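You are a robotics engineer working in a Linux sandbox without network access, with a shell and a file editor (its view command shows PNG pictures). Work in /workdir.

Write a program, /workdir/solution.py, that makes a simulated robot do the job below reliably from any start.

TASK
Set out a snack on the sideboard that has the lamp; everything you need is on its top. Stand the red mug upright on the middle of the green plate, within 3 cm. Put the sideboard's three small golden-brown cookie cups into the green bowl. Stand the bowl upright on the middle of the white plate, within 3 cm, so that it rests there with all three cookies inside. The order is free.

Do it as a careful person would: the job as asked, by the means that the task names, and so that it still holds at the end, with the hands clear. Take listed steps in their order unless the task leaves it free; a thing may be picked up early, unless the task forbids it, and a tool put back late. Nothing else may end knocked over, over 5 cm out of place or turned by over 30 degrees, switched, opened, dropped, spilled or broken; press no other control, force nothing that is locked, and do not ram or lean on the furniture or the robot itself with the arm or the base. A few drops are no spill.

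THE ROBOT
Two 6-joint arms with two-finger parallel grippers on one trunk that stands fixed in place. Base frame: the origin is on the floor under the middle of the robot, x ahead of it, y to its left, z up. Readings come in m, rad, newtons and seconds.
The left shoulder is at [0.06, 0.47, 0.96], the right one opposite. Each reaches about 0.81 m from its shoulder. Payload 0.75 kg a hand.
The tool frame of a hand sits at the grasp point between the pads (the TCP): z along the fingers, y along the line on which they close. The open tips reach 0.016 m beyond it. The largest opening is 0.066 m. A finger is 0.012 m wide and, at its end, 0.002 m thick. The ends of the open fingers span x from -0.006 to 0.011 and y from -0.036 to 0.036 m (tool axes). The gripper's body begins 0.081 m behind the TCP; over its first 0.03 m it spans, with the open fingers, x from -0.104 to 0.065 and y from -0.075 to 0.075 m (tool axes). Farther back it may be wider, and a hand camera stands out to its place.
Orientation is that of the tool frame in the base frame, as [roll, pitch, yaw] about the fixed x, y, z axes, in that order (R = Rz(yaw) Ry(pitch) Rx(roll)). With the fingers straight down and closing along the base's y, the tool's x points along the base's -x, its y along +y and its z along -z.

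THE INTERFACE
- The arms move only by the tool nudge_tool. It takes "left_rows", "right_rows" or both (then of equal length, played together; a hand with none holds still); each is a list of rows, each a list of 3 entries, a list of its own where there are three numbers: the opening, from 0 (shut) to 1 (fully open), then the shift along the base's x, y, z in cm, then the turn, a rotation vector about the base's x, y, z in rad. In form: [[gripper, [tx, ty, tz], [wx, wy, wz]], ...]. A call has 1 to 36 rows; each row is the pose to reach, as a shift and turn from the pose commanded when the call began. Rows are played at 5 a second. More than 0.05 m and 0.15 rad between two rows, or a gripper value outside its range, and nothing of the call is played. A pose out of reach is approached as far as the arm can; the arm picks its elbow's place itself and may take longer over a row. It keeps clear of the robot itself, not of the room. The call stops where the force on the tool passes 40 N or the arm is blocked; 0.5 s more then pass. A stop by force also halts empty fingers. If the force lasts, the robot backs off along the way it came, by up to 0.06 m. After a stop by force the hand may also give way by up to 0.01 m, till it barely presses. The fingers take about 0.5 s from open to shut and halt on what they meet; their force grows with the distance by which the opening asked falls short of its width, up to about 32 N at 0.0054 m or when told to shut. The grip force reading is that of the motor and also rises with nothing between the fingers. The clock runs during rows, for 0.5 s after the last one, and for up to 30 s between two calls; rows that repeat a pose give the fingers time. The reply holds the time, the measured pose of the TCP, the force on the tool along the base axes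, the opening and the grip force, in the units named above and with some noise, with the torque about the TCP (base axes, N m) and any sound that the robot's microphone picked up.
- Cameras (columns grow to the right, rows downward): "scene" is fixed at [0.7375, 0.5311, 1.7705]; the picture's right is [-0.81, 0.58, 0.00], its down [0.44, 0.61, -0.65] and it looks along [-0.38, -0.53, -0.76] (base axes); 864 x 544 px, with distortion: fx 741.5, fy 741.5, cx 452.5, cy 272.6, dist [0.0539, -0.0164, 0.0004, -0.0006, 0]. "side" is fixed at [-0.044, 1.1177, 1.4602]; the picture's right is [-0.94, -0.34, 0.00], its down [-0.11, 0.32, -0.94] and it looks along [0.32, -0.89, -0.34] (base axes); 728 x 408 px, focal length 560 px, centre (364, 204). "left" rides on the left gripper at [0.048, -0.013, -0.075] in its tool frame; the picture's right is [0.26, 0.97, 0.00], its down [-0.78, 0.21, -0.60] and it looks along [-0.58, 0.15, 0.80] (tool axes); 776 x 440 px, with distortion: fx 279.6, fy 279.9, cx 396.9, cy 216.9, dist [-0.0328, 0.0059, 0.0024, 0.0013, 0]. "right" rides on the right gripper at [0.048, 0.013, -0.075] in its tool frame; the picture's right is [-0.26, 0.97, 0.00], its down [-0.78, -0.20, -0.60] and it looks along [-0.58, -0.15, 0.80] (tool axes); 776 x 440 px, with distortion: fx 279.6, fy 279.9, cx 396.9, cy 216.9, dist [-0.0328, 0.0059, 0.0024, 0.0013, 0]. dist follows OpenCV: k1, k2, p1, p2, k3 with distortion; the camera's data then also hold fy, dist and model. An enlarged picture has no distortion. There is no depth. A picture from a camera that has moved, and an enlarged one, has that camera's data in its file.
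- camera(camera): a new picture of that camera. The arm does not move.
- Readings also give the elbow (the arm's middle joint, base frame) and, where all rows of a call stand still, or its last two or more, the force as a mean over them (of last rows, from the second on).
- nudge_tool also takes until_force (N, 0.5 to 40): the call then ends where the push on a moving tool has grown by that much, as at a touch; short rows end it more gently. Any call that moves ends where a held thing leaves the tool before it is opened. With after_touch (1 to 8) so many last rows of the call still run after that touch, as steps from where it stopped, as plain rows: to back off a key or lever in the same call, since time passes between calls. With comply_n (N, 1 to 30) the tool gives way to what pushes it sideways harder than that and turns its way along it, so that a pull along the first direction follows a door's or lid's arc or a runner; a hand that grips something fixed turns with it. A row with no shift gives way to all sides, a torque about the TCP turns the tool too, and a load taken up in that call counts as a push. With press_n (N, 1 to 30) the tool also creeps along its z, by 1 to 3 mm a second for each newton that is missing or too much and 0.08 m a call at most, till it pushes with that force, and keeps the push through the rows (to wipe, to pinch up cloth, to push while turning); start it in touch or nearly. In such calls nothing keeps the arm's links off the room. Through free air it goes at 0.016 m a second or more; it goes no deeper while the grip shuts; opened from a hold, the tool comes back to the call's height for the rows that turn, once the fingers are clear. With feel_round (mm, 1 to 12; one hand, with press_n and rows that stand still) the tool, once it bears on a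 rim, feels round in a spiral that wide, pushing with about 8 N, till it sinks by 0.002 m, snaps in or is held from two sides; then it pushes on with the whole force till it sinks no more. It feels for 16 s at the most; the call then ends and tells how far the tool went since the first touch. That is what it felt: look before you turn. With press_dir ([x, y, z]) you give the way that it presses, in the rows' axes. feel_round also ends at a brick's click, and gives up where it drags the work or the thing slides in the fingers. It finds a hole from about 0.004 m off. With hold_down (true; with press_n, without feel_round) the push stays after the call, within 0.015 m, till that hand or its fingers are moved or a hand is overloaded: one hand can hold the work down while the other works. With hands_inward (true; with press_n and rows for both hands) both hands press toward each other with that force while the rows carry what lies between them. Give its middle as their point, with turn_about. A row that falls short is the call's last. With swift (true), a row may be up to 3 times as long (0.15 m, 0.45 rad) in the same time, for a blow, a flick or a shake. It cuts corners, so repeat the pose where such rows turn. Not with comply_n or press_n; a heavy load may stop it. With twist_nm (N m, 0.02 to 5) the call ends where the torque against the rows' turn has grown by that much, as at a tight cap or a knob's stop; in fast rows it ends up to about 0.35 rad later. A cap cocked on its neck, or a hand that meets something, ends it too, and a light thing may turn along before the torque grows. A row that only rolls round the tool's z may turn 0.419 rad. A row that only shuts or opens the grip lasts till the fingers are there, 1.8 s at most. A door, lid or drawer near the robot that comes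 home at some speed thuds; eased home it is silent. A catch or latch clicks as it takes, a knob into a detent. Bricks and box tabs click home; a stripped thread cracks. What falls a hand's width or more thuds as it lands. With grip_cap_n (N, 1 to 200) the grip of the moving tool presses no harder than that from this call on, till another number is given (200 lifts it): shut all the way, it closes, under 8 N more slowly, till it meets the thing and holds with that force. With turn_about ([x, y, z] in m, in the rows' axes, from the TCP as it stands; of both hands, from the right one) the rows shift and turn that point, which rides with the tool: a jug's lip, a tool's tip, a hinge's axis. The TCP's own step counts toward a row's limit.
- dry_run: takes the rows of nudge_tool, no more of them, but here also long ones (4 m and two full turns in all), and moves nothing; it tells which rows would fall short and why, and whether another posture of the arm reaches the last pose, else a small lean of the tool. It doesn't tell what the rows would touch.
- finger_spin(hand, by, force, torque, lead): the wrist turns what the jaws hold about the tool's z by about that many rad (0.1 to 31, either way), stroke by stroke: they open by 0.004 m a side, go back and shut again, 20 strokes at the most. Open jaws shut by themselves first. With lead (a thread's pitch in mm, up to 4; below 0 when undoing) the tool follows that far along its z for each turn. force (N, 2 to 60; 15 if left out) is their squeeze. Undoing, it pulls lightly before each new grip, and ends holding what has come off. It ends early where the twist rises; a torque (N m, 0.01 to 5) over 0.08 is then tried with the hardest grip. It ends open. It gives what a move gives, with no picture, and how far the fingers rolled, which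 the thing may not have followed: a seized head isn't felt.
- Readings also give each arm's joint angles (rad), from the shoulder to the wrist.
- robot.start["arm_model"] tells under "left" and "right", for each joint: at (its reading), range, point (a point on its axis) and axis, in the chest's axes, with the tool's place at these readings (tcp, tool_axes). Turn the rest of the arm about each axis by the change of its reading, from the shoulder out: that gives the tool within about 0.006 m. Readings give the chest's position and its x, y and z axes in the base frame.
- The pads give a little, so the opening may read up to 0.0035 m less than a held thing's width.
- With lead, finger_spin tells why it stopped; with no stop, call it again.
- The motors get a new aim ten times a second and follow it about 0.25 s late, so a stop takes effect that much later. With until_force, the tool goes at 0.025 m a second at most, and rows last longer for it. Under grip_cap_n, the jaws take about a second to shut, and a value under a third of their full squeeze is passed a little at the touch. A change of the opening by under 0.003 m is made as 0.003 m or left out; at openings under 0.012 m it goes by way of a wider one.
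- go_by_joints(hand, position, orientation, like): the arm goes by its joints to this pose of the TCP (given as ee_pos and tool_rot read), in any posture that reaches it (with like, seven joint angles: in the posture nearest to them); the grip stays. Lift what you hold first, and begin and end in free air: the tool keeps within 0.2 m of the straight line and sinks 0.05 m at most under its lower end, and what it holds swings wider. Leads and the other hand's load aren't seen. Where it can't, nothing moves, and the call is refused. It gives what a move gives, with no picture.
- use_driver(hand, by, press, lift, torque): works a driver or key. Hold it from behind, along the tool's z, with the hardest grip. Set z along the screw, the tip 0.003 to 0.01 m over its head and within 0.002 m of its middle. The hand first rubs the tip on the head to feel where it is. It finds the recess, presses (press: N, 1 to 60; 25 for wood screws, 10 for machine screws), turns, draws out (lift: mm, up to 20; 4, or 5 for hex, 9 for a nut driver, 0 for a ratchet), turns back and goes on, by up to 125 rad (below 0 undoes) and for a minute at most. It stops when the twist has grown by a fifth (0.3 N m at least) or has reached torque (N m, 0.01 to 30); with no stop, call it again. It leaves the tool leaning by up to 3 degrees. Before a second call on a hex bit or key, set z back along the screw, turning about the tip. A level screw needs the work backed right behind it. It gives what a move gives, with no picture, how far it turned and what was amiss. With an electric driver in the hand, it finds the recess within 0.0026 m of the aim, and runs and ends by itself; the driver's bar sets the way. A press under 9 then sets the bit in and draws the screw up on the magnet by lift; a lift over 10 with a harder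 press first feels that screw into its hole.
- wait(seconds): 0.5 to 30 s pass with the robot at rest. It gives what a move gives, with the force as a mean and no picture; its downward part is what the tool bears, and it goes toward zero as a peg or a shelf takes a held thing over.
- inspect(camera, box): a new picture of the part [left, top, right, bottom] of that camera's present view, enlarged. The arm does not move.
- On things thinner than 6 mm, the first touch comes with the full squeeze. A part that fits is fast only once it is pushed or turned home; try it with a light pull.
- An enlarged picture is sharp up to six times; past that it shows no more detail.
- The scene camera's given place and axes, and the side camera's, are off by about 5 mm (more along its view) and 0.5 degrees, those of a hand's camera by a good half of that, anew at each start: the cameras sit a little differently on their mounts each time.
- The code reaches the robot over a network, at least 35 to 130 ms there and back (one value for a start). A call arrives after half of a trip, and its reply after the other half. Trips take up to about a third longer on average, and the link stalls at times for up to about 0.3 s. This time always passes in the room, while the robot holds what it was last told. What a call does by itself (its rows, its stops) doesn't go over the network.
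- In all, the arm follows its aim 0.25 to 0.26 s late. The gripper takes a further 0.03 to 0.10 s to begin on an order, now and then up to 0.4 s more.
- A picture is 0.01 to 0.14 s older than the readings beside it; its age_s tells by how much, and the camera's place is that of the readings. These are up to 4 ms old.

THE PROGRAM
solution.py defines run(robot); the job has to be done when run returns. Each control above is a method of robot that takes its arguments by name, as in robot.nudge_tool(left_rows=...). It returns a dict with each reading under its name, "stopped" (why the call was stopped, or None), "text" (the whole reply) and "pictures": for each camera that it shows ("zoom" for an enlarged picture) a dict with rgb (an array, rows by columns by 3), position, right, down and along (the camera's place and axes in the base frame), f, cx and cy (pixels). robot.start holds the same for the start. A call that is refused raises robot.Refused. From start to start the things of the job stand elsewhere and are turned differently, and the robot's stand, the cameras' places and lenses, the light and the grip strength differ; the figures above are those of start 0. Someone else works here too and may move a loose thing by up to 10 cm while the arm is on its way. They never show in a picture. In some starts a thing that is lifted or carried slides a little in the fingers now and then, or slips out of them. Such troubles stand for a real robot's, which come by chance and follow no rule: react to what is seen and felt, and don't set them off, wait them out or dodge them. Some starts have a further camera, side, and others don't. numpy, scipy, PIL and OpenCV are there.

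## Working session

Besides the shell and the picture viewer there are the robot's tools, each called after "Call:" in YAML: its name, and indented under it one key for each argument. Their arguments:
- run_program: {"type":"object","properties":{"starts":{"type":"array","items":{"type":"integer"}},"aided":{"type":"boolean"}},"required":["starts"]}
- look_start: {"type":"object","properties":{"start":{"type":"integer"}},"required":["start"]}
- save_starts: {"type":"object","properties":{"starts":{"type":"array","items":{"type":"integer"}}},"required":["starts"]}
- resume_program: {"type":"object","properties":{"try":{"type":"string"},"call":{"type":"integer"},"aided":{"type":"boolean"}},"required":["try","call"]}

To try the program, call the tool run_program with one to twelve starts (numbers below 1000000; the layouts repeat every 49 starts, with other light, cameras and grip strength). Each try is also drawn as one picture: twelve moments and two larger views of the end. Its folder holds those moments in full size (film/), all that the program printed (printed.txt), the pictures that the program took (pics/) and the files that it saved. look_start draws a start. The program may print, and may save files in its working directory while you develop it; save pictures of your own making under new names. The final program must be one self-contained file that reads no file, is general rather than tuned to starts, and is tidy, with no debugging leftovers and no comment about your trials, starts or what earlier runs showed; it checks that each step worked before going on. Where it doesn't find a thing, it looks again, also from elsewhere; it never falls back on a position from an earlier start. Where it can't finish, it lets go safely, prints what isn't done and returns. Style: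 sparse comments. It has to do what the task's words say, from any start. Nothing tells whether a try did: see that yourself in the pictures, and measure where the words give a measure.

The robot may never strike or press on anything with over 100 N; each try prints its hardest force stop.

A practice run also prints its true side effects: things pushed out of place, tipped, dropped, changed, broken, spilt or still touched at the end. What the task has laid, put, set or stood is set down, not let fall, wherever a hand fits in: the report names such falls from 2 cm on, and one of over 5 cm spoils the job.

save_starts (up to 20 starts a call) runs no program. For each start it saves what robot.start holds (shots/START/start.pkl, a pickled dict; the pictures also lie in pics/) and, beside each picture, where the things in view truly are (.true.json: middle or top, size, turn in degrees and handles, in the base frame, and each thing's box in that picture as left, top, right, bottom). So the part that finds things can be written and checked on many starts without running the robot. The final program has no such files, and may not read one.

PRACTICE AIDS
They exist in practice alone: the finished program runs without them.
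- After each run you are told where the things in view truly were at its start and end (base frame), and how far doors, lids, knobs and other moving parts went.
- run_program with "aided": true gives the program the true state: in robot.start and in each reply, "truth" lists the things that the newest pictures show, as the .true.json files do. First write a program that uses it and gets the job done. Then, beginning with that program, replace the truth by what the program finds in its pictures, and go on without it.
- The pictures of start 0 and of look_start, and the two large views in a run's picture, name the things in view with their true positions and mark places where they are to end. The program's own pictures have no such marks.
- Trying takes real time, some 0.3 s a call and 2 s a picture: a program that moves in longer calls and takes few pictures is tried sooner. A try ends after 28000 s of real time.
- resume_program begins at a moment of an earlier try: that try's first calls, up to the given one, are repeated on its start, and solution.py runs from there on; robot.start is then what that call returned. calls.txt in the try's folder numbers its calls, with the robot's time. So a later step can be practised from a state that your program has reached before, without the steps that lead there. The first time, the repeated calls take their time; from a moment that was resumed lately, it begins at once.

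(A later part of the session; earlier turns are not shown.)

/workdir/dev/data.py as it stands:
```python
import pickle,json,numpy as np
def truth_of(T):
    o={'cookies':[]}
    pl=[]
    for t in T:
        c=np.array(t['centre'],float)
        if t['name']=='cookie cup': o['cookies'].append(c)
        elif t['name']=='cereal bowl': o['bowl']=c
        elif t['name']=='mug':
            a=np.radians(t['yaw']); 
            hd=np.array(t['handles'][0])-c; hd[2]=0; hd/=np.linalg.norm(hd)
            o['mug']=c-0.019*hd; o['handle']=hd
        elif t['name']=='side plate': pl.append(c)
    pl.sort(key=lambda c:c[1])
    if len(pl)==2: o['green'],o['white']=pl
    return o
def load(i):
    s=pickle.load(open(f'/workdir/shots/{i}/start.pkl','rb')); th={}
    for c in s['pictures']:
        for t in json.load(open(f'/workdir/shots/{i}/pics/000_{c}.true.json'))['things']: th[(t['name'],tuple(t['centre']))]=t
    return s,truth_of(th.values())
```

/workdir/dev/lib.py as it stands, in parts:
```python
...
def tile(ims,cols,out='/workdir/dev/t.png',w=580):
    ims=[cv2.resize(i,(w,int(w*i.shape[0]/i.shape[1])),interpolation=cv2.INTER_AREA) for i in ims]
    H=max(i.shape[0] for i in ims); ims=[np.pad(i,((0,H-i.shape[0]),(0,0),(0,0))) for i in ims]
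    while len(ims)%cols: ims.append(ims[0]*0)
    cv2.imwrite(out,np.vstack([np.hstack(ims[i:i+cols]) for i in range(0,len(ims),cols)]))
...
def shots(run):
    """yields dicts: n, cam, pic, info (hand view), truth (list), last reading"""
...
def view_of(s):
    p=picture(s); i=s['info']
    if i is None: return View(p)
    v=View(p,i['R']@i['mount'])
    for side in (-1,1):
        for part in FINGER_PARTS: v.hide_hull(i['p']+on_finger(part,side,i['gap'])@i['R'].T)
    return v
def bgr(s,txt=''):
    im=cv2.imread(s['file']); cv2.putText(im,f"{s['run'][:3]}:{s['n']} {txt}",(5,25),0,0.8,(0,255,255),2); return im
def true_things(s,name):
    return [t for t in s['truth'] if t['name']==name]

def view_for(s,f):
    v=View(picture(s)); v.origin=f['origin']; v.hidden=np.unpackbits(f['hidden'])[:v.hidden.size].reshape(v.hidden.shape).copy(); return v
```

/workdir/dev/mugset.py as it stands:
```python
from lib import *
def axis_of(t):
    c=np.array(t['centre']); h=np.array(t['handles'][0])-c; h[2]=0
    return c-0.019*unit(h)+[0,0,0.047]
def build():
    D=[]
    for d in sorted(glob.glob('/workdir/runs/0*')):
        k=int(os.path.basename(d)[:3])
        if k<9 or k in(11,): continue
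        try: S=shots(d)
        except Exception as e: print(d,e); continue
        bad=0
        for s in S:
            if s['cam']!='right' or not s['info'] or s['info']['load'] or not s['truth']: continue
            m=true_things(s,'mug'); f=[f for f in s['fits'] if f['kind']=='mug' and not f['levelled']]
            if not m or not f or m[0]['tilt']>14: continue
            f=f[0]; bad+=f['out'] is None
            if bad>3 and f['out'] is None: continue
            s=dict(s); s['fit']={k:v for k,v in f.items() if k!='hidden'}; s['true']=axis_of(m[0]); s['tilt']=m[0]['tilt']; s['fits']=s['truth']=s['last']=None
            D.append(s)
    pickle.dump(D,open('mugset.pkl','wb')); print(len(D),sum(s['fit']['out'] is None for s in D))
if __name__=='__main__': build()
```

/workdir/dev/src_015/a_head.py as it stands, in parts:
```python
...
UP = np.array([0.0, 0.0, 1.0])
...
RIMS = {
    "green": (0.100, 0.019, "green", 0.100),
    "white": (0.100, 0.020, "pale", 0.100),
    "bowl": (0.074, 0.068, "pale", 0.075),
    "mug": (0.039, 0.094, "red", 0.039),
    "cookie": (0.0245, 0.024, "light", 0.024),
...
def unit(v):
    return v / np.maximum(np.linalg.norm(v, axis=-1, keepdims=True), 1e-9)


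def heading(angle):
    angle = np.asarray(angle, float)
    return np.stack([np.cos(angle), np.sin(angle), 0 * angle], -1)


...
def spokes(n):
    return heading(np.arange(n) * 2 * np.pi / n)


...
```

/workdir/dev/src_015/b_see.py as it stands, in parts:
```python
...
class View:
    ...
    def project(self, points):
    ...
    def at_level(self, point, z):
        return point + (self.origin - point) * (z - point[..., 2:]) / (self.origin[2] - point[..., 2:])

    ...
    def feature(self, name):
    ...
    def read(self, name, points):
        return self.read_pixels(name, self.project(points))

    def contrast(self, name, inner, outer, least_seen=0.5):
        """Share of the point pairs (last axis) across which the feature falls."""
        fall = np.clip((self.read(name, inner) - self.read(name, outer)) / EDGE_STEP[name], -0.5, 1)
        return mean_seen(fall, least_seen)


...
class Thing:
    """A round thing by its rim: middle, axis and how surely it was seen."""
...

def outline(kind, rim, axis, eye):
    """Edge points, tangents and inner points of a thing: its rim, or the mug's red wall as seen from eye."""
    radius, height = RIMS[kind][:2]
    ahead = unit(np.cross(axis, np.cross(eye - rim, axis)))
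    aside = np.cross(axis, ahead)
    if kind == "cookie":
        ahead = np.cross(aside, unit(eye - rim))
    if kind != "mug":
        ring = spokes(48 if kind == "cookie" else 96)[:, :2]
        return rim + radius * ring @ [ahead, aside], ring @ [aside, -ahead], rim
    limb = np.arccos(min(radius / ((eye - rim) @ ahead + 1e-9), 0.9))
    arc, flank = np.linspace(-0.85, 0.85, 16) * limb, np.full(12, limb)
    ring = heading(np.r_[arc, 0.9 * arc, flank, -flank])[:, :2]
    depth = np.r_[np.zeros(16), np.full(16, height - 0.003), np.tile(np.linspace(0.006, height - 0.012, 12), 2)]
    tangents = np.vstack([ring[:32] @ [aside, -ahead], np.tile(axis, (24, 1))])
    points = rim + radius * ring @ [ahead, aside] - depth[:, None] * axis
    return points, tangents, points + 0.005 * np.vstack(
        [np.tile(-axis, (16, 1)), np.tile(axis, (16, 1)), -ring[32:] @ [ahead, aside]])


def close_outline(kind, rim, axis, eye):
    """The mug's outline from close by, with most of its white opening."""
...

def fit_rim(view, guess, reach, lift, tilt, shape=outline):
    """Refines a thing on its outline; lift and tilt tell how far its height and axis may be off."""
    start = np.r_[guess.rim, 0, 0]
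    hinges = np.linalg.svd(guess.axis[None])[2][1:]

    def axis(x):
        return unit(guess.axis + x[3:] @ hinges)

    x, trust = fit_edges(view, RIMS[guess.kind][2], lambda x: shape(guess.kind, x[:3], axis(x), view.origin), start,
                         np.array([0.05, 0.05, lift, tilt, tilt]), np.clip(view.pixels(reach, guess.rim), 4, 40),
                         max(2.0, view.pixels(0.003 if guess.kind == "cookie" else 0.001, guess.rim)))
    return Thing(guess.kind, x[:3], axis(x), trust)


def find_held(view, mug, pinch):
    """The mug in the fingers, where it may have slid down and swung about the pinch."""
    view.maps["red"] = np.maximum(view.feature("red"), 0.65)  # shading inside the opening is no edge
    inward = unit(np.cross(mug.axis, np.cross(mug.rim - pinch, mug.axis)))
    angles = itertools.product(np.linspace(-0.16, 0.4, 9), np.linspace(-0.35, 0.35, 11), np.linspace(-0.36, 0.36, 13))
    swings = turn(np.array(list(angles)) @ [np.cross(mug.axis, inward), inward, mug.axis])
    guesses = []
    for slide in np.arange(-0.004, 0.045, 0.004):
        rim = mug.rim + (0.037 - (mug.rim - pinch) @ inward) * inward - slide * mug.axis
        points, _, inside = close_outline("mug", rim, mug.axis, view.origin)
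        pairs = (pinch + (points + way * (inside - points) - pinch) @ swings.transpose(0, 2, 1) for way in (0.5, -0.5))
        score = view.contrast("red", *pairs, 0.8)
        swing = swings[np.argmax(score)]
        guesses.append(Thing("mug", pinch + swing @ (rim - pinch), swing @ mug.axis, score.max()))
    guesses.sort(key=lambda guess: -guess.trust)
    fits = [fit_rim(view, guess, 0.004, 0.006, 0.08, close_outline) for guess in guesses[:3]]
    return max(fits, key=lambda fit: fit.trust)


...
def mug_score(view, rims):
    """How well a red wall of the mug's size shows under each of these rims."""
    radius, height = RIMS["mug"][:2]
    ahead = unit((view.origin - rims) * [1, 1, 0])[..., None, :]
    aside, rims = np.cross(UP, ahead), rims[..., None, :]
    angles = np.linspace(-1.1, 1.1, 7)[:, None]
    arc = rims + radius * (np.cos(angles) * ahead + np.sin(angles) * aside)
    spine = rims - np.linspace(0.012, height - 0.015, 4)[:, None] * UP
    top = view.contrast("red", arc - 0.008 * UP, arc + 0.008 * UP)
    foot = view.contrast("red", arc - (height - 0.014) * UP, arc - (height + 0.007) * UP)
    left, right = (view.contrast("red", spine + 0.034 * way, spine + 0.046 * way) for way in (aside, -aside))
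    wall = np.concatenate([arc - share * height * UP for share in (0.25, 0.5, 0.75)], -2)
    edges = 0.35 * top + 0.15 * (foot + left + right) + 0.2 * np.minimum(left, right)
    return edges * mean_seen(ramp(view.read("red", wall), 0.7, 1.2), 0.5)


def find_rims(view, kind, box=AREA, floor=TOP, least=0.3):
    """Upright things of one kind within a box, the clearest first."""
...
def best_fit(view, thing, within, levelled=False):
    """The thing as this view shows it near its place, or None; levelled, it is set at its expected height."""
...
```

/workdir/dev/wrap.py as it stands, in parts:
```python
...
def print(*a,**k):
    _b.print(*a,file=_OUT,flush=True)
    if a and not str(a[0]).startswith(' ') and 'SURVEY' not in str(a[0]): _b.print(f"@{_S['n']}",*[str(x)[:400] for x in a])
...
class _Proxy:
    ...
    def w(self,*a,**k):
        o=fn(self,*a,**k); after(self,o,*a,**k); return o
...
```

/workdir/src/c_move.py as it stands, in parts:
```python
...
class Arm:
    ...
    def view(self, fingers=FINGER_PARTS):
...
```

View /workdir/dev/t.png

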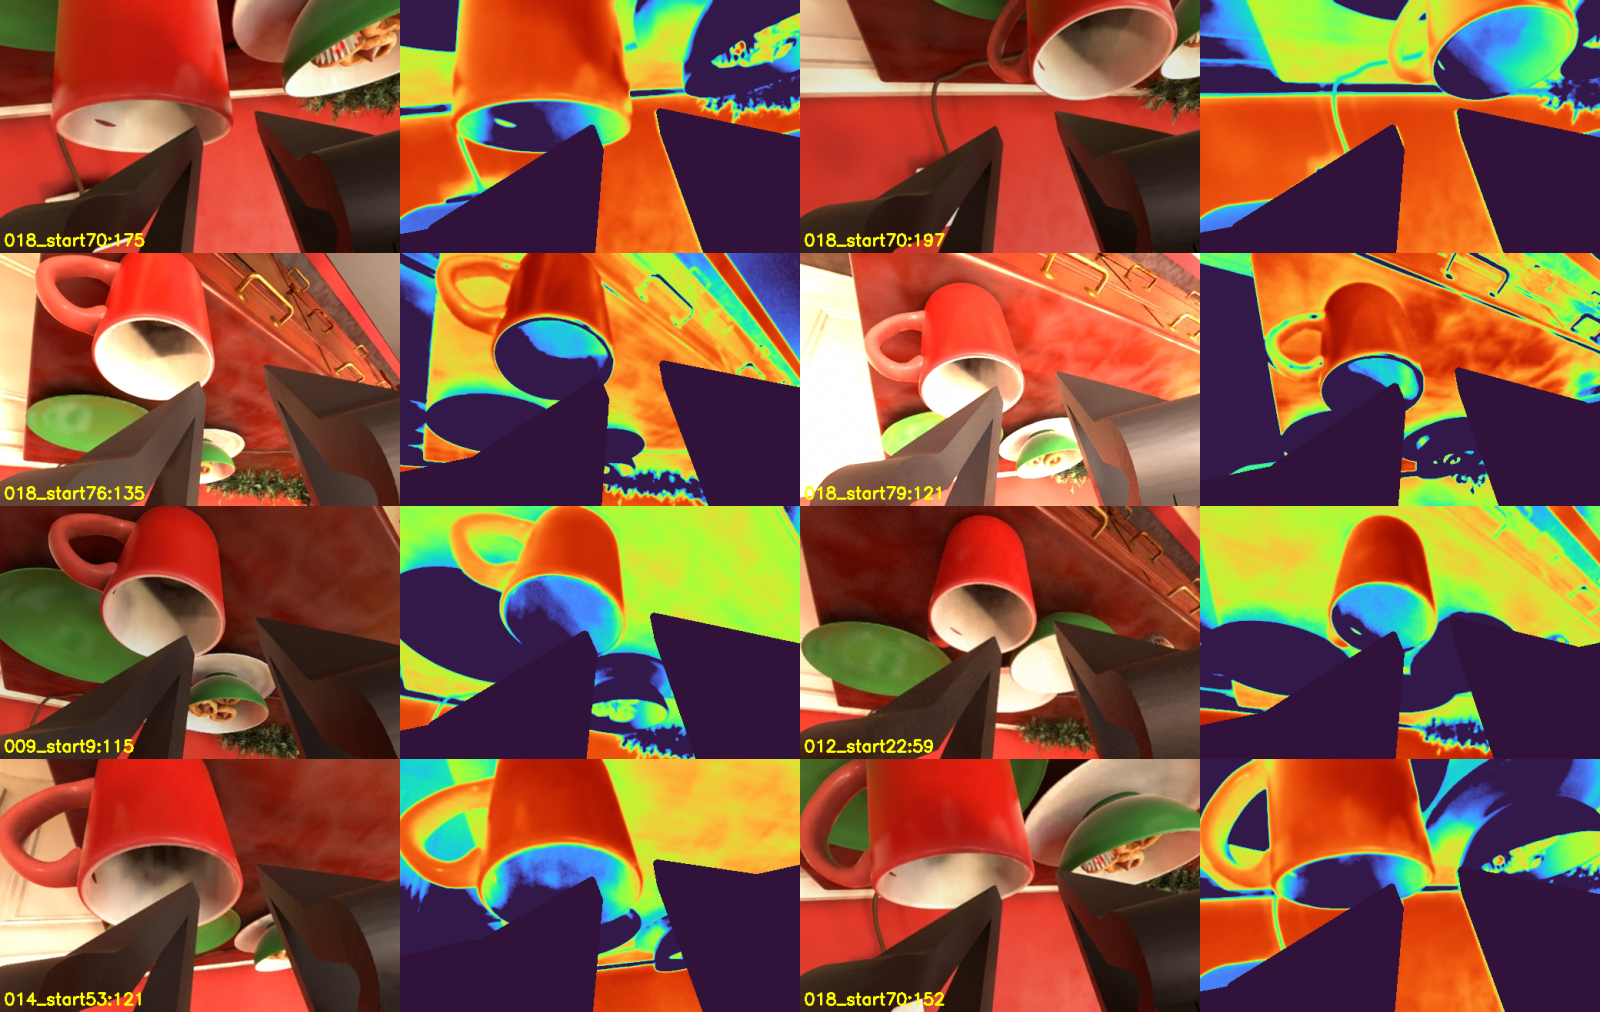

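```bash
cd /workdir/dev; cat > t28.py <<'E'
from lib import *
import lib,time
D=pickle.load(open('mugset.pkl','rb'))
def mk(span,r,n,wall):
    def shape(kind,rim,axis,eye):
        ahead = unit(np.cross(axis, np.cross(eye - rim, axis)))
        aside = np.cross(axis, ahead)
        ring = heading(np.linspace(-span, span, n))[:, :2]
        out = ring @ [ahead, aside]
        lip = rim + r * out, ring @ [aside, -ahead], rim + 0.043 * out
        if not wall: return lip
        return [np.vstack([w[16:], part]) for w, part in zip(outline(kind, rim, axis, eye), lip)]
    return shape
def feat(v,name):
    v.maps.clear()
    if name=='red': return
    if name=='redf': v.maps['red']=np.maximum(v.feature('red'),0.65)
    if name=='redg': v.maps['red']=np.maximum(v.feature('red'),0.45)
    if name=='glow': v.maps['red']=np.maximum(v.feature('glow'),4.0)
    if name=='mix': v.maps['red']=(np.maximum(v.feature('glow'),4.0)+np.maximum(v.feature('red'),0.5))*0.6
V={'old':('red',outline),'close':('red',close_outline),'closef':('redf',close_outline),'closeg':('redg',close_outline),'glow':('glow',mk(2.6,0.0365,100,1)),'mix':('mix',mk(2.6,0.037,100,1)),'mix2':('mix',mk(2.2,0.038,90,1)),'ring':('redg',mk(3.1,0.0375,120,1))}
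R={k:[] for k in V}
sel=[i for i in range(len(D)) if i%3==0 or D[i]['fit']['out'] is None or D[i]['fit']['out'][2]<0.65]
for i in sel:
    s=D[i]; v=view_of(s); o=s['fit']['out']; g=o[0] if o else s['true']
    ray=v.origin-g; slack = 0.002 + 0.03 * np.hypot(*ray[:2]) + 0.015 * abs(ray[2])
    for k,(f,sh) in V.items():
        feat(v,f)
        t=max([fit_rim(v,Thing('mug',g),re,slack,0.05,sh) for re in (0.008,0.016)],key=lambda t:t.trust)
        R[k].append([t.trust,*(t.rim-s['true'])*1000,np.degrees(t.tilt)])
np.set_printoptions(precision=2)
for k in V:
    a=np.array(R[k]); print(k,np.percentile(a[:,0],[0,2,5,10,25,50]),a[:,1:].mean(0),a[:,1:].std(0))
for j,i in enumerate(sel):
    if D[i]['fit']['out'] is None: print(i,[round(R[k][j][0],2) for k in V])
E
time python3 t28.py
```

```text
old [0.   0.32 0.47 0.67 0.82 0.86] [ 2.34 -1.66  0.29  2.26] [5.07 5.27 5.46 1.33]
close [0.33 0.54 0.75 0.77 0.79 0.87] [ 2.83 -1.88 -1.89  2.78] [4.89 5.44 4.74 1.85]
closef [0.29 0.55 0.6  0.66 0.72 0.79] [ 1.44 -2.2  -0.9   2.89] [4.81 5.56 4.72 1.69]
closeg [0.29 0.45 0.66 0.69 0.75 0.81] [ 2.17 -2.17 -1.25  2.69] [4.6  5.52 4.77 1.69]
glow [0.3  0.53 0.7  0.72 0.79 0.85] [ 0.82 -2.79  0.1   3.05] [4.72 5.37 4.74 1.64]
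mix [0.33 0.59 0.67 0.71 0.76 0.83] [ 1.27 -2.69 -0.18  2.94] [4.53 5.54 4.88 1.71]
mix2 [0.28 0.63 0.72 0.74 0.82 0.88] [ 3.27 -1.92 -1.98  2.72] [4.84 5.49 4.69 1.86]
ring [0.36 0.48 0.62 0.67 0.72 0.78] [ 1.2  -2.54 -0.36  2.87] [4.59 5.54 4.9  1.76]
321 [0.25, 0.42, 0.49, 0.41, 0.47, 0.4, 0.46, 0.41]
323 [0.19, 0.39, 0.36, 0.36, 0.39, 0.57, 0.58, 0.41]
325 [0.0, 0.33, 0.29, 0.29, 0.3, 0.33, 0.28, 0.36]
340 [0.48, 0.79, 0.84, 0.86, 0.95, 0.88, 0.91, 0.88]
341 [0.37, 0.79, 0.83, 0.83, 0.88, 0.86, 0.86, 0.84]
342 [0.49, 0.75, 0.79, 0.8, 0.9, 0.83, 0.83, 0.82]
350 [0.43, 0.75, 0.64, 0.6, 0.58, 0.64, 0.69, 0.6]
351 [0.46, 0.79, 0.66, 0.67, 0.71, 0.71, 0.86, 0.66]
352 [0.45, 0.78, 0.63, 0.64, 0.59, 0.67, 0.74, 0.62]
real	4m12.708s
user	4m12.161s
sys	0m0.524s
```

```bash
cd /workdir/dev; cat > t29.py <<'E'
from lib import *
D=pickle.load(open('mugset.pkl','rb'))
np.set_printoptions(precision=2)
ims=[]
for i in (321,323,325):
    s=D[i]; v=view_of(s); g=s['fit']['guess']
    ray=v.origin-g; slack = 0.002 + 0.03 * np.hypot(*ray[:2]) + 0.015 * abs(ray[2])
    for tl in (0.05,0.1,0.2):
        for re in (0.008,0.016):
            t=fit_rim(v,Thing('mug',g),re,slack,tl,close_outline)
            print(i,tl,re,round(t.trust,2),(t.rim-s['true'])*1000,t.axis)
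    for a in spokes(6):
        ax=unit(UP+0.17*a)
        t=fit_rim(v,Thing('mug',g+0.047*(ax-UP),ax),0.016,slack,0.1,close_outline)
        print('   ',i,a,round(t.trust,2),(t.rim-s['true'])*1000,t.axis)
E
time python3 t29.py; grep -n "SURVEY\|look \|tracked\|held guess\|Looking" ../runs/018_start70/log.txt | tail -42 | cut -c1-260
```

```text
321 0.05 0.008 0.44 [ 19.56  -9.96 -10.33] [-0.05  0.01  1.  ]
321 0.05 0.016 0.91 [ 18.86 -10.91 -14.9 ] [-0.03 -0.13  0.99]
321 0.1 0.008 0.42 [20.51 -9.7  -9.22] [-0.12  0.04  0.99]
321 0.1 0.016 0.9 [ 18.73 -10.94 -14.82] [-0.04 -0.13  0.99]
321 0.2 0.008 0.46 [21.43 -9.36 -7.02] [-0.21  0.08  0.97]
321 0.2 0.016 0.91 [ 18.79 -10.93 -14.84] [-0.04 -0.13  0.99]
    321 [1. 0. 0.] 0.6 [ 19.41 -10.55 -14.71] [-0.02 -0.12  0.99]
    321 [0.5  0.87 0.  ] 0.91 [ 18.98 -10.81 -14.88] [-0.03 -0.13  0.99]
    321 [-0.5   0.87  0.  ] 0.94 [ 18.91 -10.92 -14.87] [-0.04 -0.13  0.99]
    321 [-1.  0.  0.] 0.94 [ 18.93 -10.96 -14.81] [-0.04 -0.13  0.99]
    321 [-0.5  -0.87  0.  ] 0.91 [ 18.86 -10.93 -14.82] [-0.04 -0.13  0.99]
    321 [ 0.5  -0.87  0.  ] 0.89 [ 19.2  -11.04 -14.81] [-0.02 -0.13  0.99]
323 0.05 0.008 0.38 [ 16.72 -11.26  -9.6 ] [-0.04  0.02  1.  ]
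323 0.05 0.016 0.9 [ 18.42 -10.72 -15.14] [-0.04 -0.13  0.99]
323 0.1 0.008 0.5 [ 17.5  -10.94  -7.56] [-0.16  0.06  0.99]
323 0.1 0.016 0.91 [ 18.45 -10.74 -15.12] [-0.04 -0.13  0.99]
323 0.2 0.008 0.47 [ 18.02 -10.99  -7.12] [-0.2   0.05  0.98]
323 0.2 0.016 0.91 [ 18.48 -10.76 -15.11] [-0.04 -0.13  0.99]
    323 [1. 0. 0.] 0.34 [ 12.09  -7.86 -12.81] [ 0.06 -0.08  0.99]
    323 [0.5  0.87 0.  ] 0.89 [ 18.45 -10.71 -15.15] [-0.04 -0.13  0.99]
    323 [-0.5   0.87  0.  ] 0.93 [ 18.53 -10.73 -15.14] [-0.04 -0.13  0.99]
    323 [-1.  0.  0.] 0.94 [ 18.61 -10.75 -15.13] [-0.04 -0.13  0.99]
    323 [-0.5  -0.87  0.  ] 0.93 [ 18.5  -10.75 -15.12] [-0.04 -0.13  0.99]
    323 [ 0.5  -0.87  0.  ] 0.92 [ 18.3  -10.77 -15.11] [-0.04 -0.13  0.99]
325 0.05 0.008 0.27 [ 11.54 -14.04 -11.58] [-0.01 -0.02  1.  ]
325 0.05 0.016 0.79 [ 11.83 -11.77 -16.77] [-0.02 -0.12  0.99]
325 0.1 0.008 0.21 [  8.35 -20.68  -4.94] [-0.1   0.02  1.  ]
325 0.1 0.016 0.81 [ 12.17 -11.4  -16.46] [-0.02 -0.14  0.99]
325 0.2 0.008 0.27 [ 10.82 -14.18  -9.79] [-0.13 -0.04  0.99]
325 0.2 0.016 0.84 [ 12.28 -11.22 -16.51] [-0.02 -0.15  0.99]
    325 [1. 0. 0.] 0.35 [ 21.96 -21.52  -9.38] [ 0.28 -0.01  0.96]
    325 [0.5  0.87 0.  ] 0.23 [42.31 15.68 -7.9 ] [0.13 0.26 0.96]
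    325 [-0.5   0.87  0.  ] 0.64 [ 11.18 -13.52 -16.98] [-0.04 -0.03  1.  ]
    325 [-1.  0.  0.] 0.78 [ 12.17 -11.43 -16.34] [-0.03 -0.14  0.99]
    325 [-0.5  -0.87  0.  ] 0.83 [ 12.23 -11.35 -16.4 ] [-0.02 -0.15  0.99]
    325 [ 0.5  -0.87  0.  ] 0.85 [ 12.24 -11.27 -16.56] [-0.02 -0.15  0.99]
93:  75 look bowl[429 112 965] tr1.00 tl0 e[-1 12 -3]/0 mt0.95
100:81 SURVEY bias[8 9] bowl[431 110 968] tr0.99 tl1 e[1 10 -0]/0 | mug[423 -57 994] tr0.98 tl0 e[-0 7 0]/0 | green[599 -76 919] tr1.00 tl0 e[-1 9 0]/0 | white[611 128 920] tr1.00 tl1 e[1 8 0]/1
103:  84 look bowl[424 107 966] tr1.00 tl0 e[-6 7 -2]/0 mt0.95
105:  86 look bowl[425 106 965] tr1.00 tl0 e[-5 6 -3]/0 mt0.95
139:  held guess foot[612 127 938] used foot[612 112 941] plate[607 126 920]
157:  107 look bowl[609 134 971] tr0.99 tl0 e[-0 8 -4]/1 mt0.95
164:113 SURVEY bias[4 8] bowl[606 132 974] tr1.00 tl1 e[-3 6 -1]/1 | mug[419 -58 994] tr0.98 tl0 e[-4 6 0]/0 | green[596 -77 919] tr1.00 tl0 e[-4 8 0]/0 | white[607 126 920] tr1.00 tl1 e[-2 6 0]/1
166:  115 look mug[436 -71 990] tr0.88 tl0 e[13 -7 -4]/0 mt0.69 handle[-0 -100] v0.54
168:  117 look mug[430 -75 992] tr0.88 tl0 e[7 -11 -2]/0 mt0.70 handle[-0 -100] v0.93
174:  121 tracked mug[432 -66 1025] tr0.82 tl8 e[4 -14 -8]/10 drop 6 bottom 27
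177:  123 tracked mug[462 -69 1039] tr0.80 tl8 e[4 -13 -8]/10 drop 6 bottom 41
180:  125 tracked mug[502 -71 1036] tr0.79 tl7 e[2 -13 -8]/10 drop 6 bottom 38
183:  127 tracked mug[533 -71 1033] tr0.77 tl7 e[2 -12 -8]/10 drop 6 bottom 36
186:  129 tracked mug[565 -71 1037] tr0.79 tl8 e[2 -12 -8]/10 drop 6 bottom 39
189:  131 tracked mug[597 -71 1037] tr0.79 tl10 e[0 -12 -7]/12 drop 5 bottom 38
192:  held guess foot[612 -65 944] used foot[610 -63 944] plate[599 -79 919]
207:146 SURVEY bias[8 6] bowl[610 131 974] tr1.00 tl1 e[1 5 -1]/1 | mug[582 -52 1000] tr1.00 tl0 e[1 3 -1]/0 | green[599 -79 919] tr0.99 tl0 e[-1 6 0]/0 | white[610 125 920] tr1.00 tl1 e[1 5 0]/1
209:  148 look mug[584 -66 998] tr0.83 tl0 e[3 -11 -3]/0 mt0.70 handle[26 -97] v0.37
211:  150 look mug[597 -60 996] tr0.82 tl0 e[15 -4 -5]/0 mt0.72 handle[26 -97] v0.68
213:  152 look mug[600 -58 995] tr0.92 tl0 e[18 -3 -6]/0 mt0.75 handle[26 -97] v1.11
219:  156 tracked mug[615 -49 1022] tr0.72 tl16 e[8 -10 -19]/19 drop 7 bottom 22
222:Looking again: the mug slid in the fingers.
235:171 SURVEY bias[9 1] bowl[611 125 974] tr1.00 tl1 e[2 -1 -1]/1 | mug[632 -64 1000] tr0.78 tl7 e[1 -22 -5]/11 | green[600 -83 919] tr1.00 tl0 e[0 2 0]/0 | white[612 120 920] tr1.00 tl1 e[3 -0 0]/1
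237:  173 look mug[649 -52 995] tr0.84 tl0 e[18 -10 -10]/11 mt0.75 handle[79 -61] v0.05
240:Looking again: the mug is not where it was.
247:182 SURVEY bias[10 6] bowl[612 131 974] tr1.00 tl1 e[3 5 -1]/1 | mug[632 -57 1000] tr0.83 tl7 e[2 -15 -5]/11 | green[601 -78 919] tr1.00 tl0 e[1 7 0]/0 | white[613 125 920] tr1.00 tl1 e[4 5 0]/1
249:  184 look mug[646 -52 995] tr0.62 tl0 e[15 -11 -10]/11 mt0.80 handle[79 -61] v0.03
252:Looking again: the mug is not where it was.
259:193 SURVEY bias[15 8] bowl[617 132 974] tr1.00 tl1 e[8 6 -1]/1 | mug[638 -57 1000] tr0.75 tl7 e[7 -15 -5]/11 | green[607 -77 919] tr1.00 tl0 e[7 8 0]/0 | white[618 126 920] tr1.00 tl1 e[9 6 0]/1
261:  195 look mug[649 -51 995] tr0.70 tl0 e[18 -10 -10]/11 mt0.82 handle[-97 26] v0.02
264:Looking again: the mug is not where it was.
270:203 SURVEY bias[21 9] bowl[623 133 974] tr1.00 tl1 e[14 7 -1]/1 | mug[644 -56 1000] tr0.78 tl7 e[13 -14 -5]/11 | green[612 -75 919] tr1.00 tl0 e[12 10 0]/0 | white[624 128 920] tr1.00 tl1 e[15 8 0]/1
272:  205 look mug[648 -53 995] tr0.78 tl0 e[17 -11 -10]/11 mt0.82 handle[79 -61] v0.04
275:Looking again: the mug is not where it was.
282:214 SURVEY bias[22 10] bowl[624 134 974] tr1.00 tl1 e[15 8 -1]/1 | mug[645 -55 1000] tr0.76 tl7 e[14 -13 -5]/11 | green[613 -74 919] tr1.00 tl0 e[13 11 0]/0 | white[625 129 920] tr1.00 tl1 e[16 9 0]/1
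284:  216 look mug[637 -52 996] tr0.73 tl0 e[6 -11 -9]/11 mt0.82 handle[87 -50] v0.02
286:  218 look mug[639 -58 996] tr0.62 tl0 e[9 -17 -9]/11 mt0.82 handle[-71 71] v0.03
289:Looking again: the mug is not where it was.
296:227 SURVEY bias[21 11] bowl[623 135 974] tr1.00 tl1 e[14 9 -1]/1 | mug[643 -53 1000] tr0.82 tl7 e[14 -12 -5]/11 | green[612 -73 919] tr1.00 tl0 e[12 12 0]/0 | white[624 130 920] tr1.00 tl1 e[15 10 0]/1
298:  229 look mug[635 -52 997] tr0.76 tl0 e[5 -12 -8]/11 mt0.82 handle[79 -61] v0.02
301:Looking again: the mug is not where it was.
308:238 SURVEY bias[17 11] bowl[619 135 974] tr1.00 tl1 e[10 9 -1]/1 | mug[640 -52 1000] tr0.82 tl7 e[10 -12 -5]/11 | green[609 -73 919] tr1.00 tl0 e[9 12 0]/0 | white[620 130 920] tr1.00 tl1 e[11 10 0]/1
real	0m8.753s
user	0m8.817s
sys	0m0.096s
```

```bash
cd /workdir/dev; cat > mugscene.py <<'E'
from lib import *
from mugset import axis_of
D=[]
for d in sorted(glob.glob('/workdir/runs/0*')):
    k=int(os.path.basename(d)[:3])
    if k<13 or k in(17,): continue
    try: S=shots(d)
    except Exception as e: print(d,e); continue
    c=0
    for s in S:
        if s['cam']!='scene' or not s['truth']: continue
        m=true_things(s,'mug'); f=[f for f in s['fits'] if f['kind']=='mug' and f['levelled']]
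        if not m or not f or m[0]['tilt']>30: continue
        f=f[0]; held=m[0]['centre'][2]>0.965
        if not held:
            c+=1
            if c in(2,3) or c>5: continue
        s=dict(s); s['fit']=f; s['true']=axis_of(m[0]); s['m']=m[0]; s['held']=held; s['tilt']=m[0]['tilt']; s['fits']=s['truth']=s['last']=None
        D.append(s)
pickle.dump(D,open('mugscene.pkl','wb')); print(len(D),sum(s['held'] for s in D),sum(s['fit']['out'] is None for s in D))
E
python3 mugscene.py
cat > t30.py <<'E'
from lib import *
D=pickle.load(open('mugscene.pkl','rb'))
np.set_printoptions(precision=2)
V={'old':outline,'close':close_outline}
R={k:[] for k in V}
for s in D:
    f=s['fit']; v=view_for(s,f); o=f['out']; g=o[0] if o else f['guess']
    ray=v.origin-g; slack = 0.002 + 0.03 * np.hypot(*ray[:2]) + 0.015 * abs(ray[2])
    for k,sh in V.items():
        t=max([fit_rim(v,Thing('mug',g,f['axis']),re,slack,0.05,sh) for re in (0.008,0.016)],key=lambda t:t.trust)
        R[k].append([t.trust,*(v.at_level(t.rim,g[2])-g)[:2]*1000,np.degrees(t.tilt)-s['tilt']])
H=np.array([s['held'] for s in D])
for k in V:
    for h in (0,1):
        a=np.array(R[k])[H==h]; print(k,h,np.percentile(a[:,0],[0,2,5,10,25,50]),a[:,1:].mean(0),a[:,1:].std(0))
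E
time python3 t30.py
```

```text
168 48 0
old 0 [0.76 0.81 0.84 0.86 0.88 0.93] [-0.    0.01  0.47] [0.04 0.16 0.5 ]
old 1 [0.65 0.74 0.86 0.87 0.9  0.95] [-0.05  0.17  0.09] [0.19 0.38 0.87]
close 0 [0.89 0.9  0.92 0.92 0.94 0.96] [0.12 0.03 0.86] [0.3  0.9  0.41]
close 1 [0.33 0.85 0.9  0.92 0.94 0.96] [ 0.47 -0.95 -0.17] [0.85 1.46 0.95]
real	0m56.691s
user	0m56.393s
sys	0m0.262s
```

```bash
cd /workdir/dev; cat > t31.py <<'E'
from lib import *
D=pickle.load(open('mugscene.pkl','rb'))
np.set_printoptions(precision=2)
out=[]
for s in D:
    if not s['held']: continue
    f=s['fit']; v=view_for(s,f); o=f['out']; g=o[0] if o else f['guess']
    ray=v.origin-g; slack = 0.002 + 0.03 * np.hypot(*ray[:2]) + 0.015 * abs(ray[2])
    t=max([fit_rim(v,Thing('mug',g,f['axis']),re,slack,0.05,close_outline) for re in (0.008,0.016)],key=lambda t:t.trust)
    im=bgr(s,f"{t.trust:.2f} old {o[2]:.2f}"); im[v.hidden>0]//=2
    for p in v.project(close_outline('mug',t.rim,t.axis,v.origin)[0]): cv2.circle(im,tuple(int(x) for x in p),1,(255,255,0),-1)
    out.append((t.trust,im))
out.sort(key=lambda x:x[0])
tile([o[1] for o in out[:4]],2,w=700)
E
python3 t31.py
```

```text
(no output)
```

View /workdir/dev/t.png

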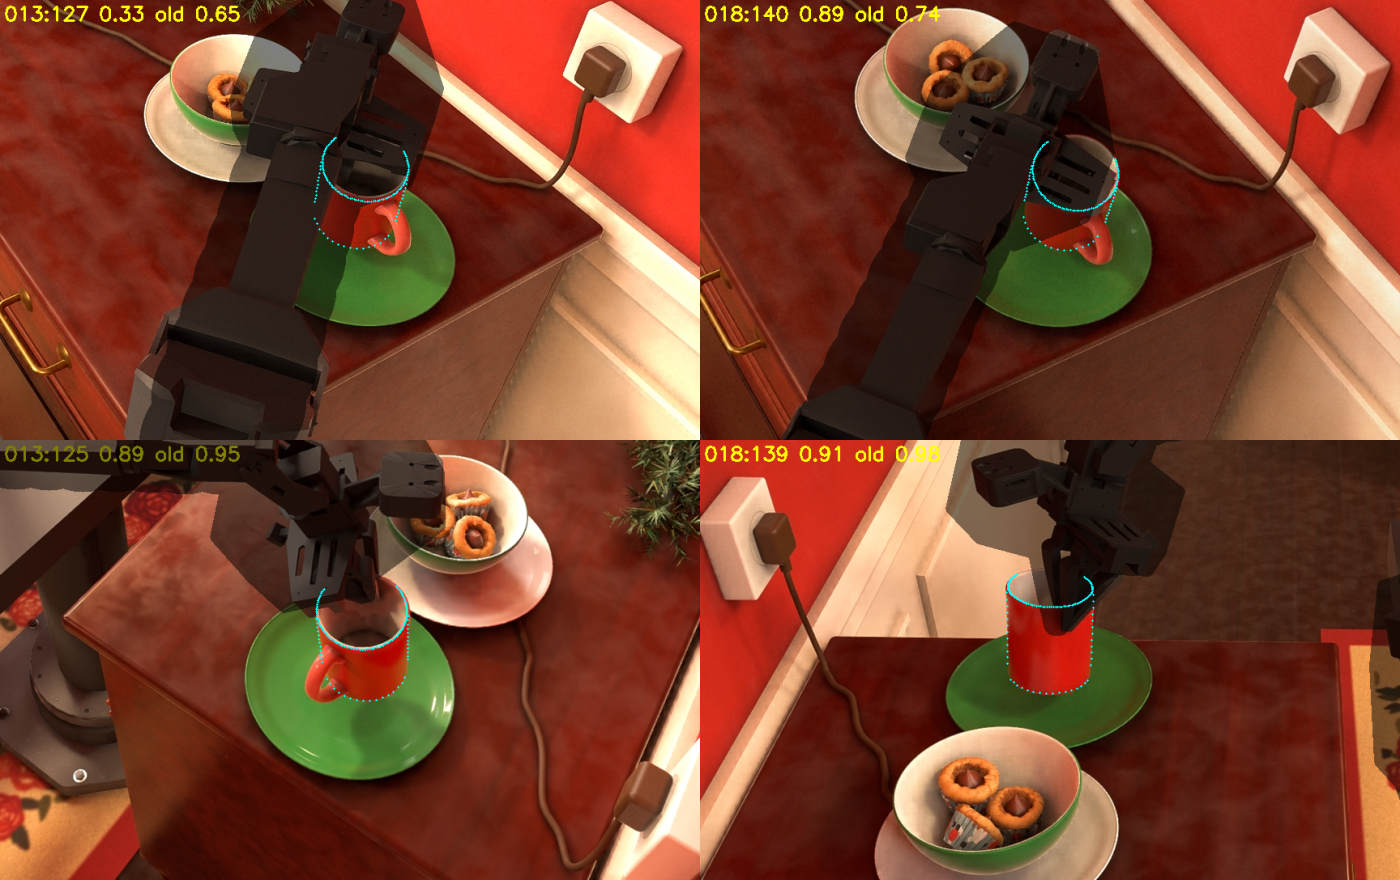

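```bash
cd /workdir; cp -r src dev/src_018; python3 - <<'E'
import re
p='src/b_see.py'; s=open(p).read()
a=s.index('def outline('); b=s.index('def fit_rim(')
s=s[:a]+'''def outline(kind, rim, axis, eye):
    """Edge points, tangents and inner points of a thing: its rim, or the mug's red wall as seen from eye."""
    radius, height = RIMS[kind][:2]
    ahead = unit(np.cross(axis, np.cross(eye - rim, axis)))
    aside = np.cross(axis, ahead)
    if kind == "cookie":
        ahead = np.cross(aside, unit(eye - rim))
    if kind != "mug":
        ring = spokes(48 if kind == "cookie" else 96)[:, :2]
        return rim + radius * ring @ [ahead, aside], ring @ [aside, -ahead], rim
    limb = np.arccos(min(radius / ((eye - rim) @ ahead + 1e-9), 0.9))
    lip, foot, flanks = np.linspace(-2.2, 2.2, 80), np.linspace(-0.77, 0.77, 16) * limb, np.repeat([limb, -limb], 12)
    ring = heading(np.r_[lip, foot, flanks])[:, :2]
    out = ring @ [ahead, aside]
    depth = np.r_[np.zeros(80), np.full(16, height - 0.003), np.tile(np.linspace(0.006, height - 0.012, 12), 2)]
    points = rim + np.where(depth, radius, radius - 0.001)[:, None] * out - depth[:, None] * axis
    tangents = np.vstack([ring[:96] @ [aside, -ahead], np.tile(axis, (24, 1))])
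    return points, tangents, points + 0.005 * np.vstack([out[:80], np.tile(axis, (16, 1)), -out[96:]])


'''+s[b:]
s=s.replace("def fit_rim(view, guess, reach, lift, tilt, shape=outline):","def fit_rim(view, guess, reach, lift, tilt):")
s=s.replace("lambda x: shape(guess.kind, x[:3], axis(x), view.origin), start,","lambda x: outline(guess.kind, x[:3], axis(x), view.origin), start,")
s=s.replace('close_outline("mug", rim, mug.axis, view.origin)','outline("mug", rim, mug.axis, view.origin)')
s=s.replace("0.004, 0.006, 0.08, close_outline)","0.004, 0.006, 0.08)")
s=s.replace('''    left, right = (view.contrast("red", spine + 0.034 * way, spine + 0.046 * way) for way in (aside, -aside))
''','''    left, right = (np.maximum(view.contrast("red", spine + 0.034 * way, spine + 0.046 * way),
                              view.contrast("red", rims + 0.046 * way, rims + 0.031 * way)) for way in (aside, -aside))
''')
s=s.replace('"""How well a red wall of the mug\'s size shows under each of these rims."""','"""How well a white opening and a red wall of the mug\'s size show at each of these rims."""')
open(p,'w').write(s)
E
awk 'length>120' src/*.py; cd dev; cat > t32.py <<'E'
from lib import *
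import time
from multiprocessing import Pool
D=pickle.load(open('mugset.pkl','rb'))
np.set_printoptions(precision=2)
def one(i):
    s=D[i]; v=view_of(s); f=s['fit']; rng=np.random.default_rng(i)
    g=f['guess']+(heading(rng.uniform(0,7))*0.08 if f['within']>0.1 else 0)
    t0=time.process_time(); t=best_fit(v,Thing('mug',g),f['within']); t0=time.process_time()-t0
    return None if t is None else [t.trust,*(t.rim-s['true'])*1000,np.degrees(t.tilt),t0]
sel=[i for i in range(len(D)) if i%3==0 or D[i]['fit']['out'] is None or D[i]['fit']['out'][2]<0.72]
R=Pool(2).map(one,sel)
for i,r in zip(sel,R):
    if r is None or r[0]<0.68 or np.hypot(r[1],r[2])>17: print(i,D[i]['run'],D[i]['n'],D[i]['fit']['within'],D[i]['tilt'],r and np.array(r))
a=np.array([r for r in R if r]); print(len(sel),len(a),np.percentile(a[:,0],[0,2,5,10,25,50]),a[:,1:].mean(0),a[:,1:].std(0))
E
time OMP_NUM_THREADS=1 python3 t32.py; cat t_scene.py; ls ../shots | wc -l
```

```text
84 012_start18 139 0.11 0 None
184 014_start38 122 0.02 0 [  0.66 -13.57 -33.11   6.1    6.17   0.77]
185 014_start38 124 0.02 0 [ 0.65  6.74 -9.23 -5.    3.03  0.84]
186 014_start38 148 0.11 0 [  0.86 -73.02 -41.32   7.26   0.54   0.54]
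315 018_start70 115 0.11 0 [  0.74  16.89  -5.13 -17.44   3.27   0.96]
318 018_start70 150 0.02 0 [  0.91  18.73  -3.57 -16.82   3.13   0.51]
321 018_start70 175 0.02 11 [  0.91  19.08 -10.79 -14.96   7.55   0.83]
322 018_start70 184 0.11 11 [  0.88  13.79 -12.01 -18.55   7.7    1.09]
323 018_start70 186 0.02 11 [  0.91  18.47 -10.74 -15.16   7.62   1.05]
324 018_start70 195 0.11 11 [  0.85  13.41 -12.28 -18.48   7.66   1.66]
325 018_start70 197 0.11 11 None
327 018_start70 216 0.11 11 [  0.89  15.01 -12.38 -17.97   7.66   1.61]
328 018_start70 218 0.02 11 [  0.88  17.74 -11.93 -16.84   7.48   0.58]
135 133 [0.65 0.75 0.76 0.77 0.8  0.87] [ 2.55 -2.34 -1.75  2.87  0.72] [8.41 6.91 4.93 1.98 0.26]
from lib import *
import sys
K=sys.argv[1:]; R={k:([],[]) for k in K}
for i in range(40):
    s,T=load(i); v=View(s['pictures']['scene'])
    for k in K:
        tr=T['cookies'] if k=='cookie' else [T[k]]; got=0
        for f in find_rims(v,k,least=0.3):
            g=fit_rim(v,f); ok=min(apart(g.rim,c) for c in tr)<(0.032 if k=='cookie' else 0.035); ll=looks_like(v,g)
            if ok and ll and got<len(tr): R[k][0].append((round(f.trust*g.trust,2),round(f.trust,2),round(g.trust,2),i)); got+=1
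            elif ll and not ok: R[k][1].append((round(f.trust*g.trust,2),round(f.trust,2),round(g.trust,2),i,*(g.rim[:2]*100).astype(int).tolist()))
        if got<len(tr): print('missed',k,i,got)
for k in K: print(k,'true',sorted(R[k][0])[:8],'\n  false',sorted(R[k][1])[::-1][:12])
40
real	0m51.572s
user	1m40.287s
sys	0m0.810s
```

```bash
cd /workdir/dev; cat > t33.py <<'E'
from lib import *
D=pickle.load(open('mugset.pkl','rb'))
ims=[]
for i in map(int,sys.argv[1:]):
    s=D[i]; v=view_of(s); f=s['fit']; rng=np.random.default_rng(i)
    g=f['guess']+(heading(rng.uniform(0,7))*0.08 if f['within']>0.1 else 0)
    t=best_fit(v,Thing('mug',g),f['within']); im=bgr(s,f"{t and round(t.trust,2)} old {f['out'] and round(f['out'][2],2)}")
    for th,c in((Thing('mug',s['true']),(0,255,0)),(t,(255,255,0))):
        if th:
            for p in v.project(outline('mug',th.rim,th.axis,v.origin)[0]): cv2.circle(im,tuple(int(x) for x in p),1,c,-1)
    print(i,f['guess'],s['true']*1000,f['out'] and (f['out'][0]-s['true'])*1000,[(round(x.trust,2),(x.rim-s['true'])*1000) for x in find_rims(v,'mug',np.array([g[:2]-0.11,g[:2]+0.11]),g[2]-0.094,0.15)][:4])
    ims.append(im)
tile(ims,2,w=776)
E
python3 t33.py 84 184 186 325; grep -n "look mug\|tracked\|Looking\|SURVEY" ../runs/014_start38/log.txt | tail -14 | cut -c1-200
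```

```text
84 [ 0.3 -0.1  1. ] [309.5 -65.3 994. ] [ 1.7 -7.6  2.1] [(0.55, array([ 68.7, -72.7,   0. ])), (0.55, array([-1.3, -7.7,  0. ])), (0.44, array([  78.7, -102.7,    0. ])), (0.42, array([ 43.7, -77.7,   0. ]))]
184 [ 0.3 -0.1  1. ] [311. -76. 994.] [11.6 -3.1 -9.1] [(0.65, array([ 5.3, -6.9,  0. ])), (0.74, array([ -9.7, -31.9,   0. ])), (0.5, array([30.3,  3.1,  0. ])), (0.49, array([-19.7,  -6.9,   0. ]))]
186 [ 0.5 -0.   1. ] [ 533.6  -11.8 1001. ] [ 2.4 -8.9 -2.6] [(0.64, array([ 9.6, -6.3, -1. ])), (0.36, array([-10.4, -41.3,  -1. ])), (0.29, array([-15.4,  -1.3,  -1. ])), (0.22, array([-20.4,  28.7,  -1. ]))]
325 [ 0.6 -0.1  1. ] [ 630.9  -41.3 1005. ] None []
71:61 SURVEY cookies cookie[312 450 924] tr1.00 tl0 e[-5 5 0]/0
103:90 SURVEY bias[4 6] bowl[351 138 968] tr0.98 tl1 e[1 5 -0]/0 | mug[315 -73 994] tr0.89 tl1 e[4 3 0]/0 | green[549 -28 919] tr1.00 tl0 e[-1 7 0]/0 | white[559 176 920] tr1.00 tl1 e[-1 6 0]/1
148:118 SURVEY bias[3 6] bowl[560 172 974] tr0.97 tl0 e[-1 5 -1]/1 | mug[314 -73 994] tr0.93 tl1 e[3 3 0]/0 | green[549 -28 919] tr1.00 tl0 e[-1 7 0]/0 | white[557 175 920] tr1.00 tl0 e[-3 5 0]/1
150:  120 look mug[311 -88 993] tr0.78 tl0 e[0 -12 -1]/0 mt0.83 handle[-13 -99] v0.20
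152:  122 look mug[323 -79 990] tr0.69 tl0 e[12 -3 -4]/0 mt0.83 handle[-13 -99] v0.45
154:  124 look mug[319 -83 993] tr0.64 tl0 e[8 -7 -1]/0 mt0.83 handle[-13 -99] v0.80
159:  128 tracked mug[320 -83 1030] tr0.81 tl3 e[6 -12 -4]/4 drop 2 bottom 35
162:  130 tracked mug[547 -32 1030] tr0.66 tl4 e[4 -11 -3]/6 drop 2 bottom 33
180:146 SURVEY bias[3 5] bowl[559 173 974] tr0.98 tl1 e[-2 6 -1]/1 | mug[535 -7 1000] tr0.96 tl1 e[1 5 -1]/0 | green[548 -29 919] tr0.96 tl0 e[-2 6 0]/0 | white[556 175 920] tr1.00 tl0 e[-4 5 0]/1
182:  148 look mug[536 -21 999] tr0.83 tl0 e[2 -9 -2]/0 mt0.83 handle[13 -99] v0.23
184:  150 look mug[538 -20 999] tr0.83 tl0 e[4 -9 -2]/0 mt0.83 handle[13 -99] v0.53
189:  154 tracked mug[539 -19 1029] tr0.80 tl2 e[5 -9 -5]/2 drop 2 bottom 34
192:  156 tracked mug[548 -31 1031] tr0.71 tl2 e[5 -10 -4]/3 drop 2 bottom 35
209:172 SURVEY bias[3 -1] bowl[559 166 974] tr0.97 tl1 e[-2 -1 -1]/1 | mug[540 -22 1000] tr1.00 tl1 e[1 -3 -1]/0 | green[549 -35 919] tr0.98 tl0 e[-1 -0 0]/0 | white[557 168 920] tr1.00 tl0 e[-3 -2 0]
```

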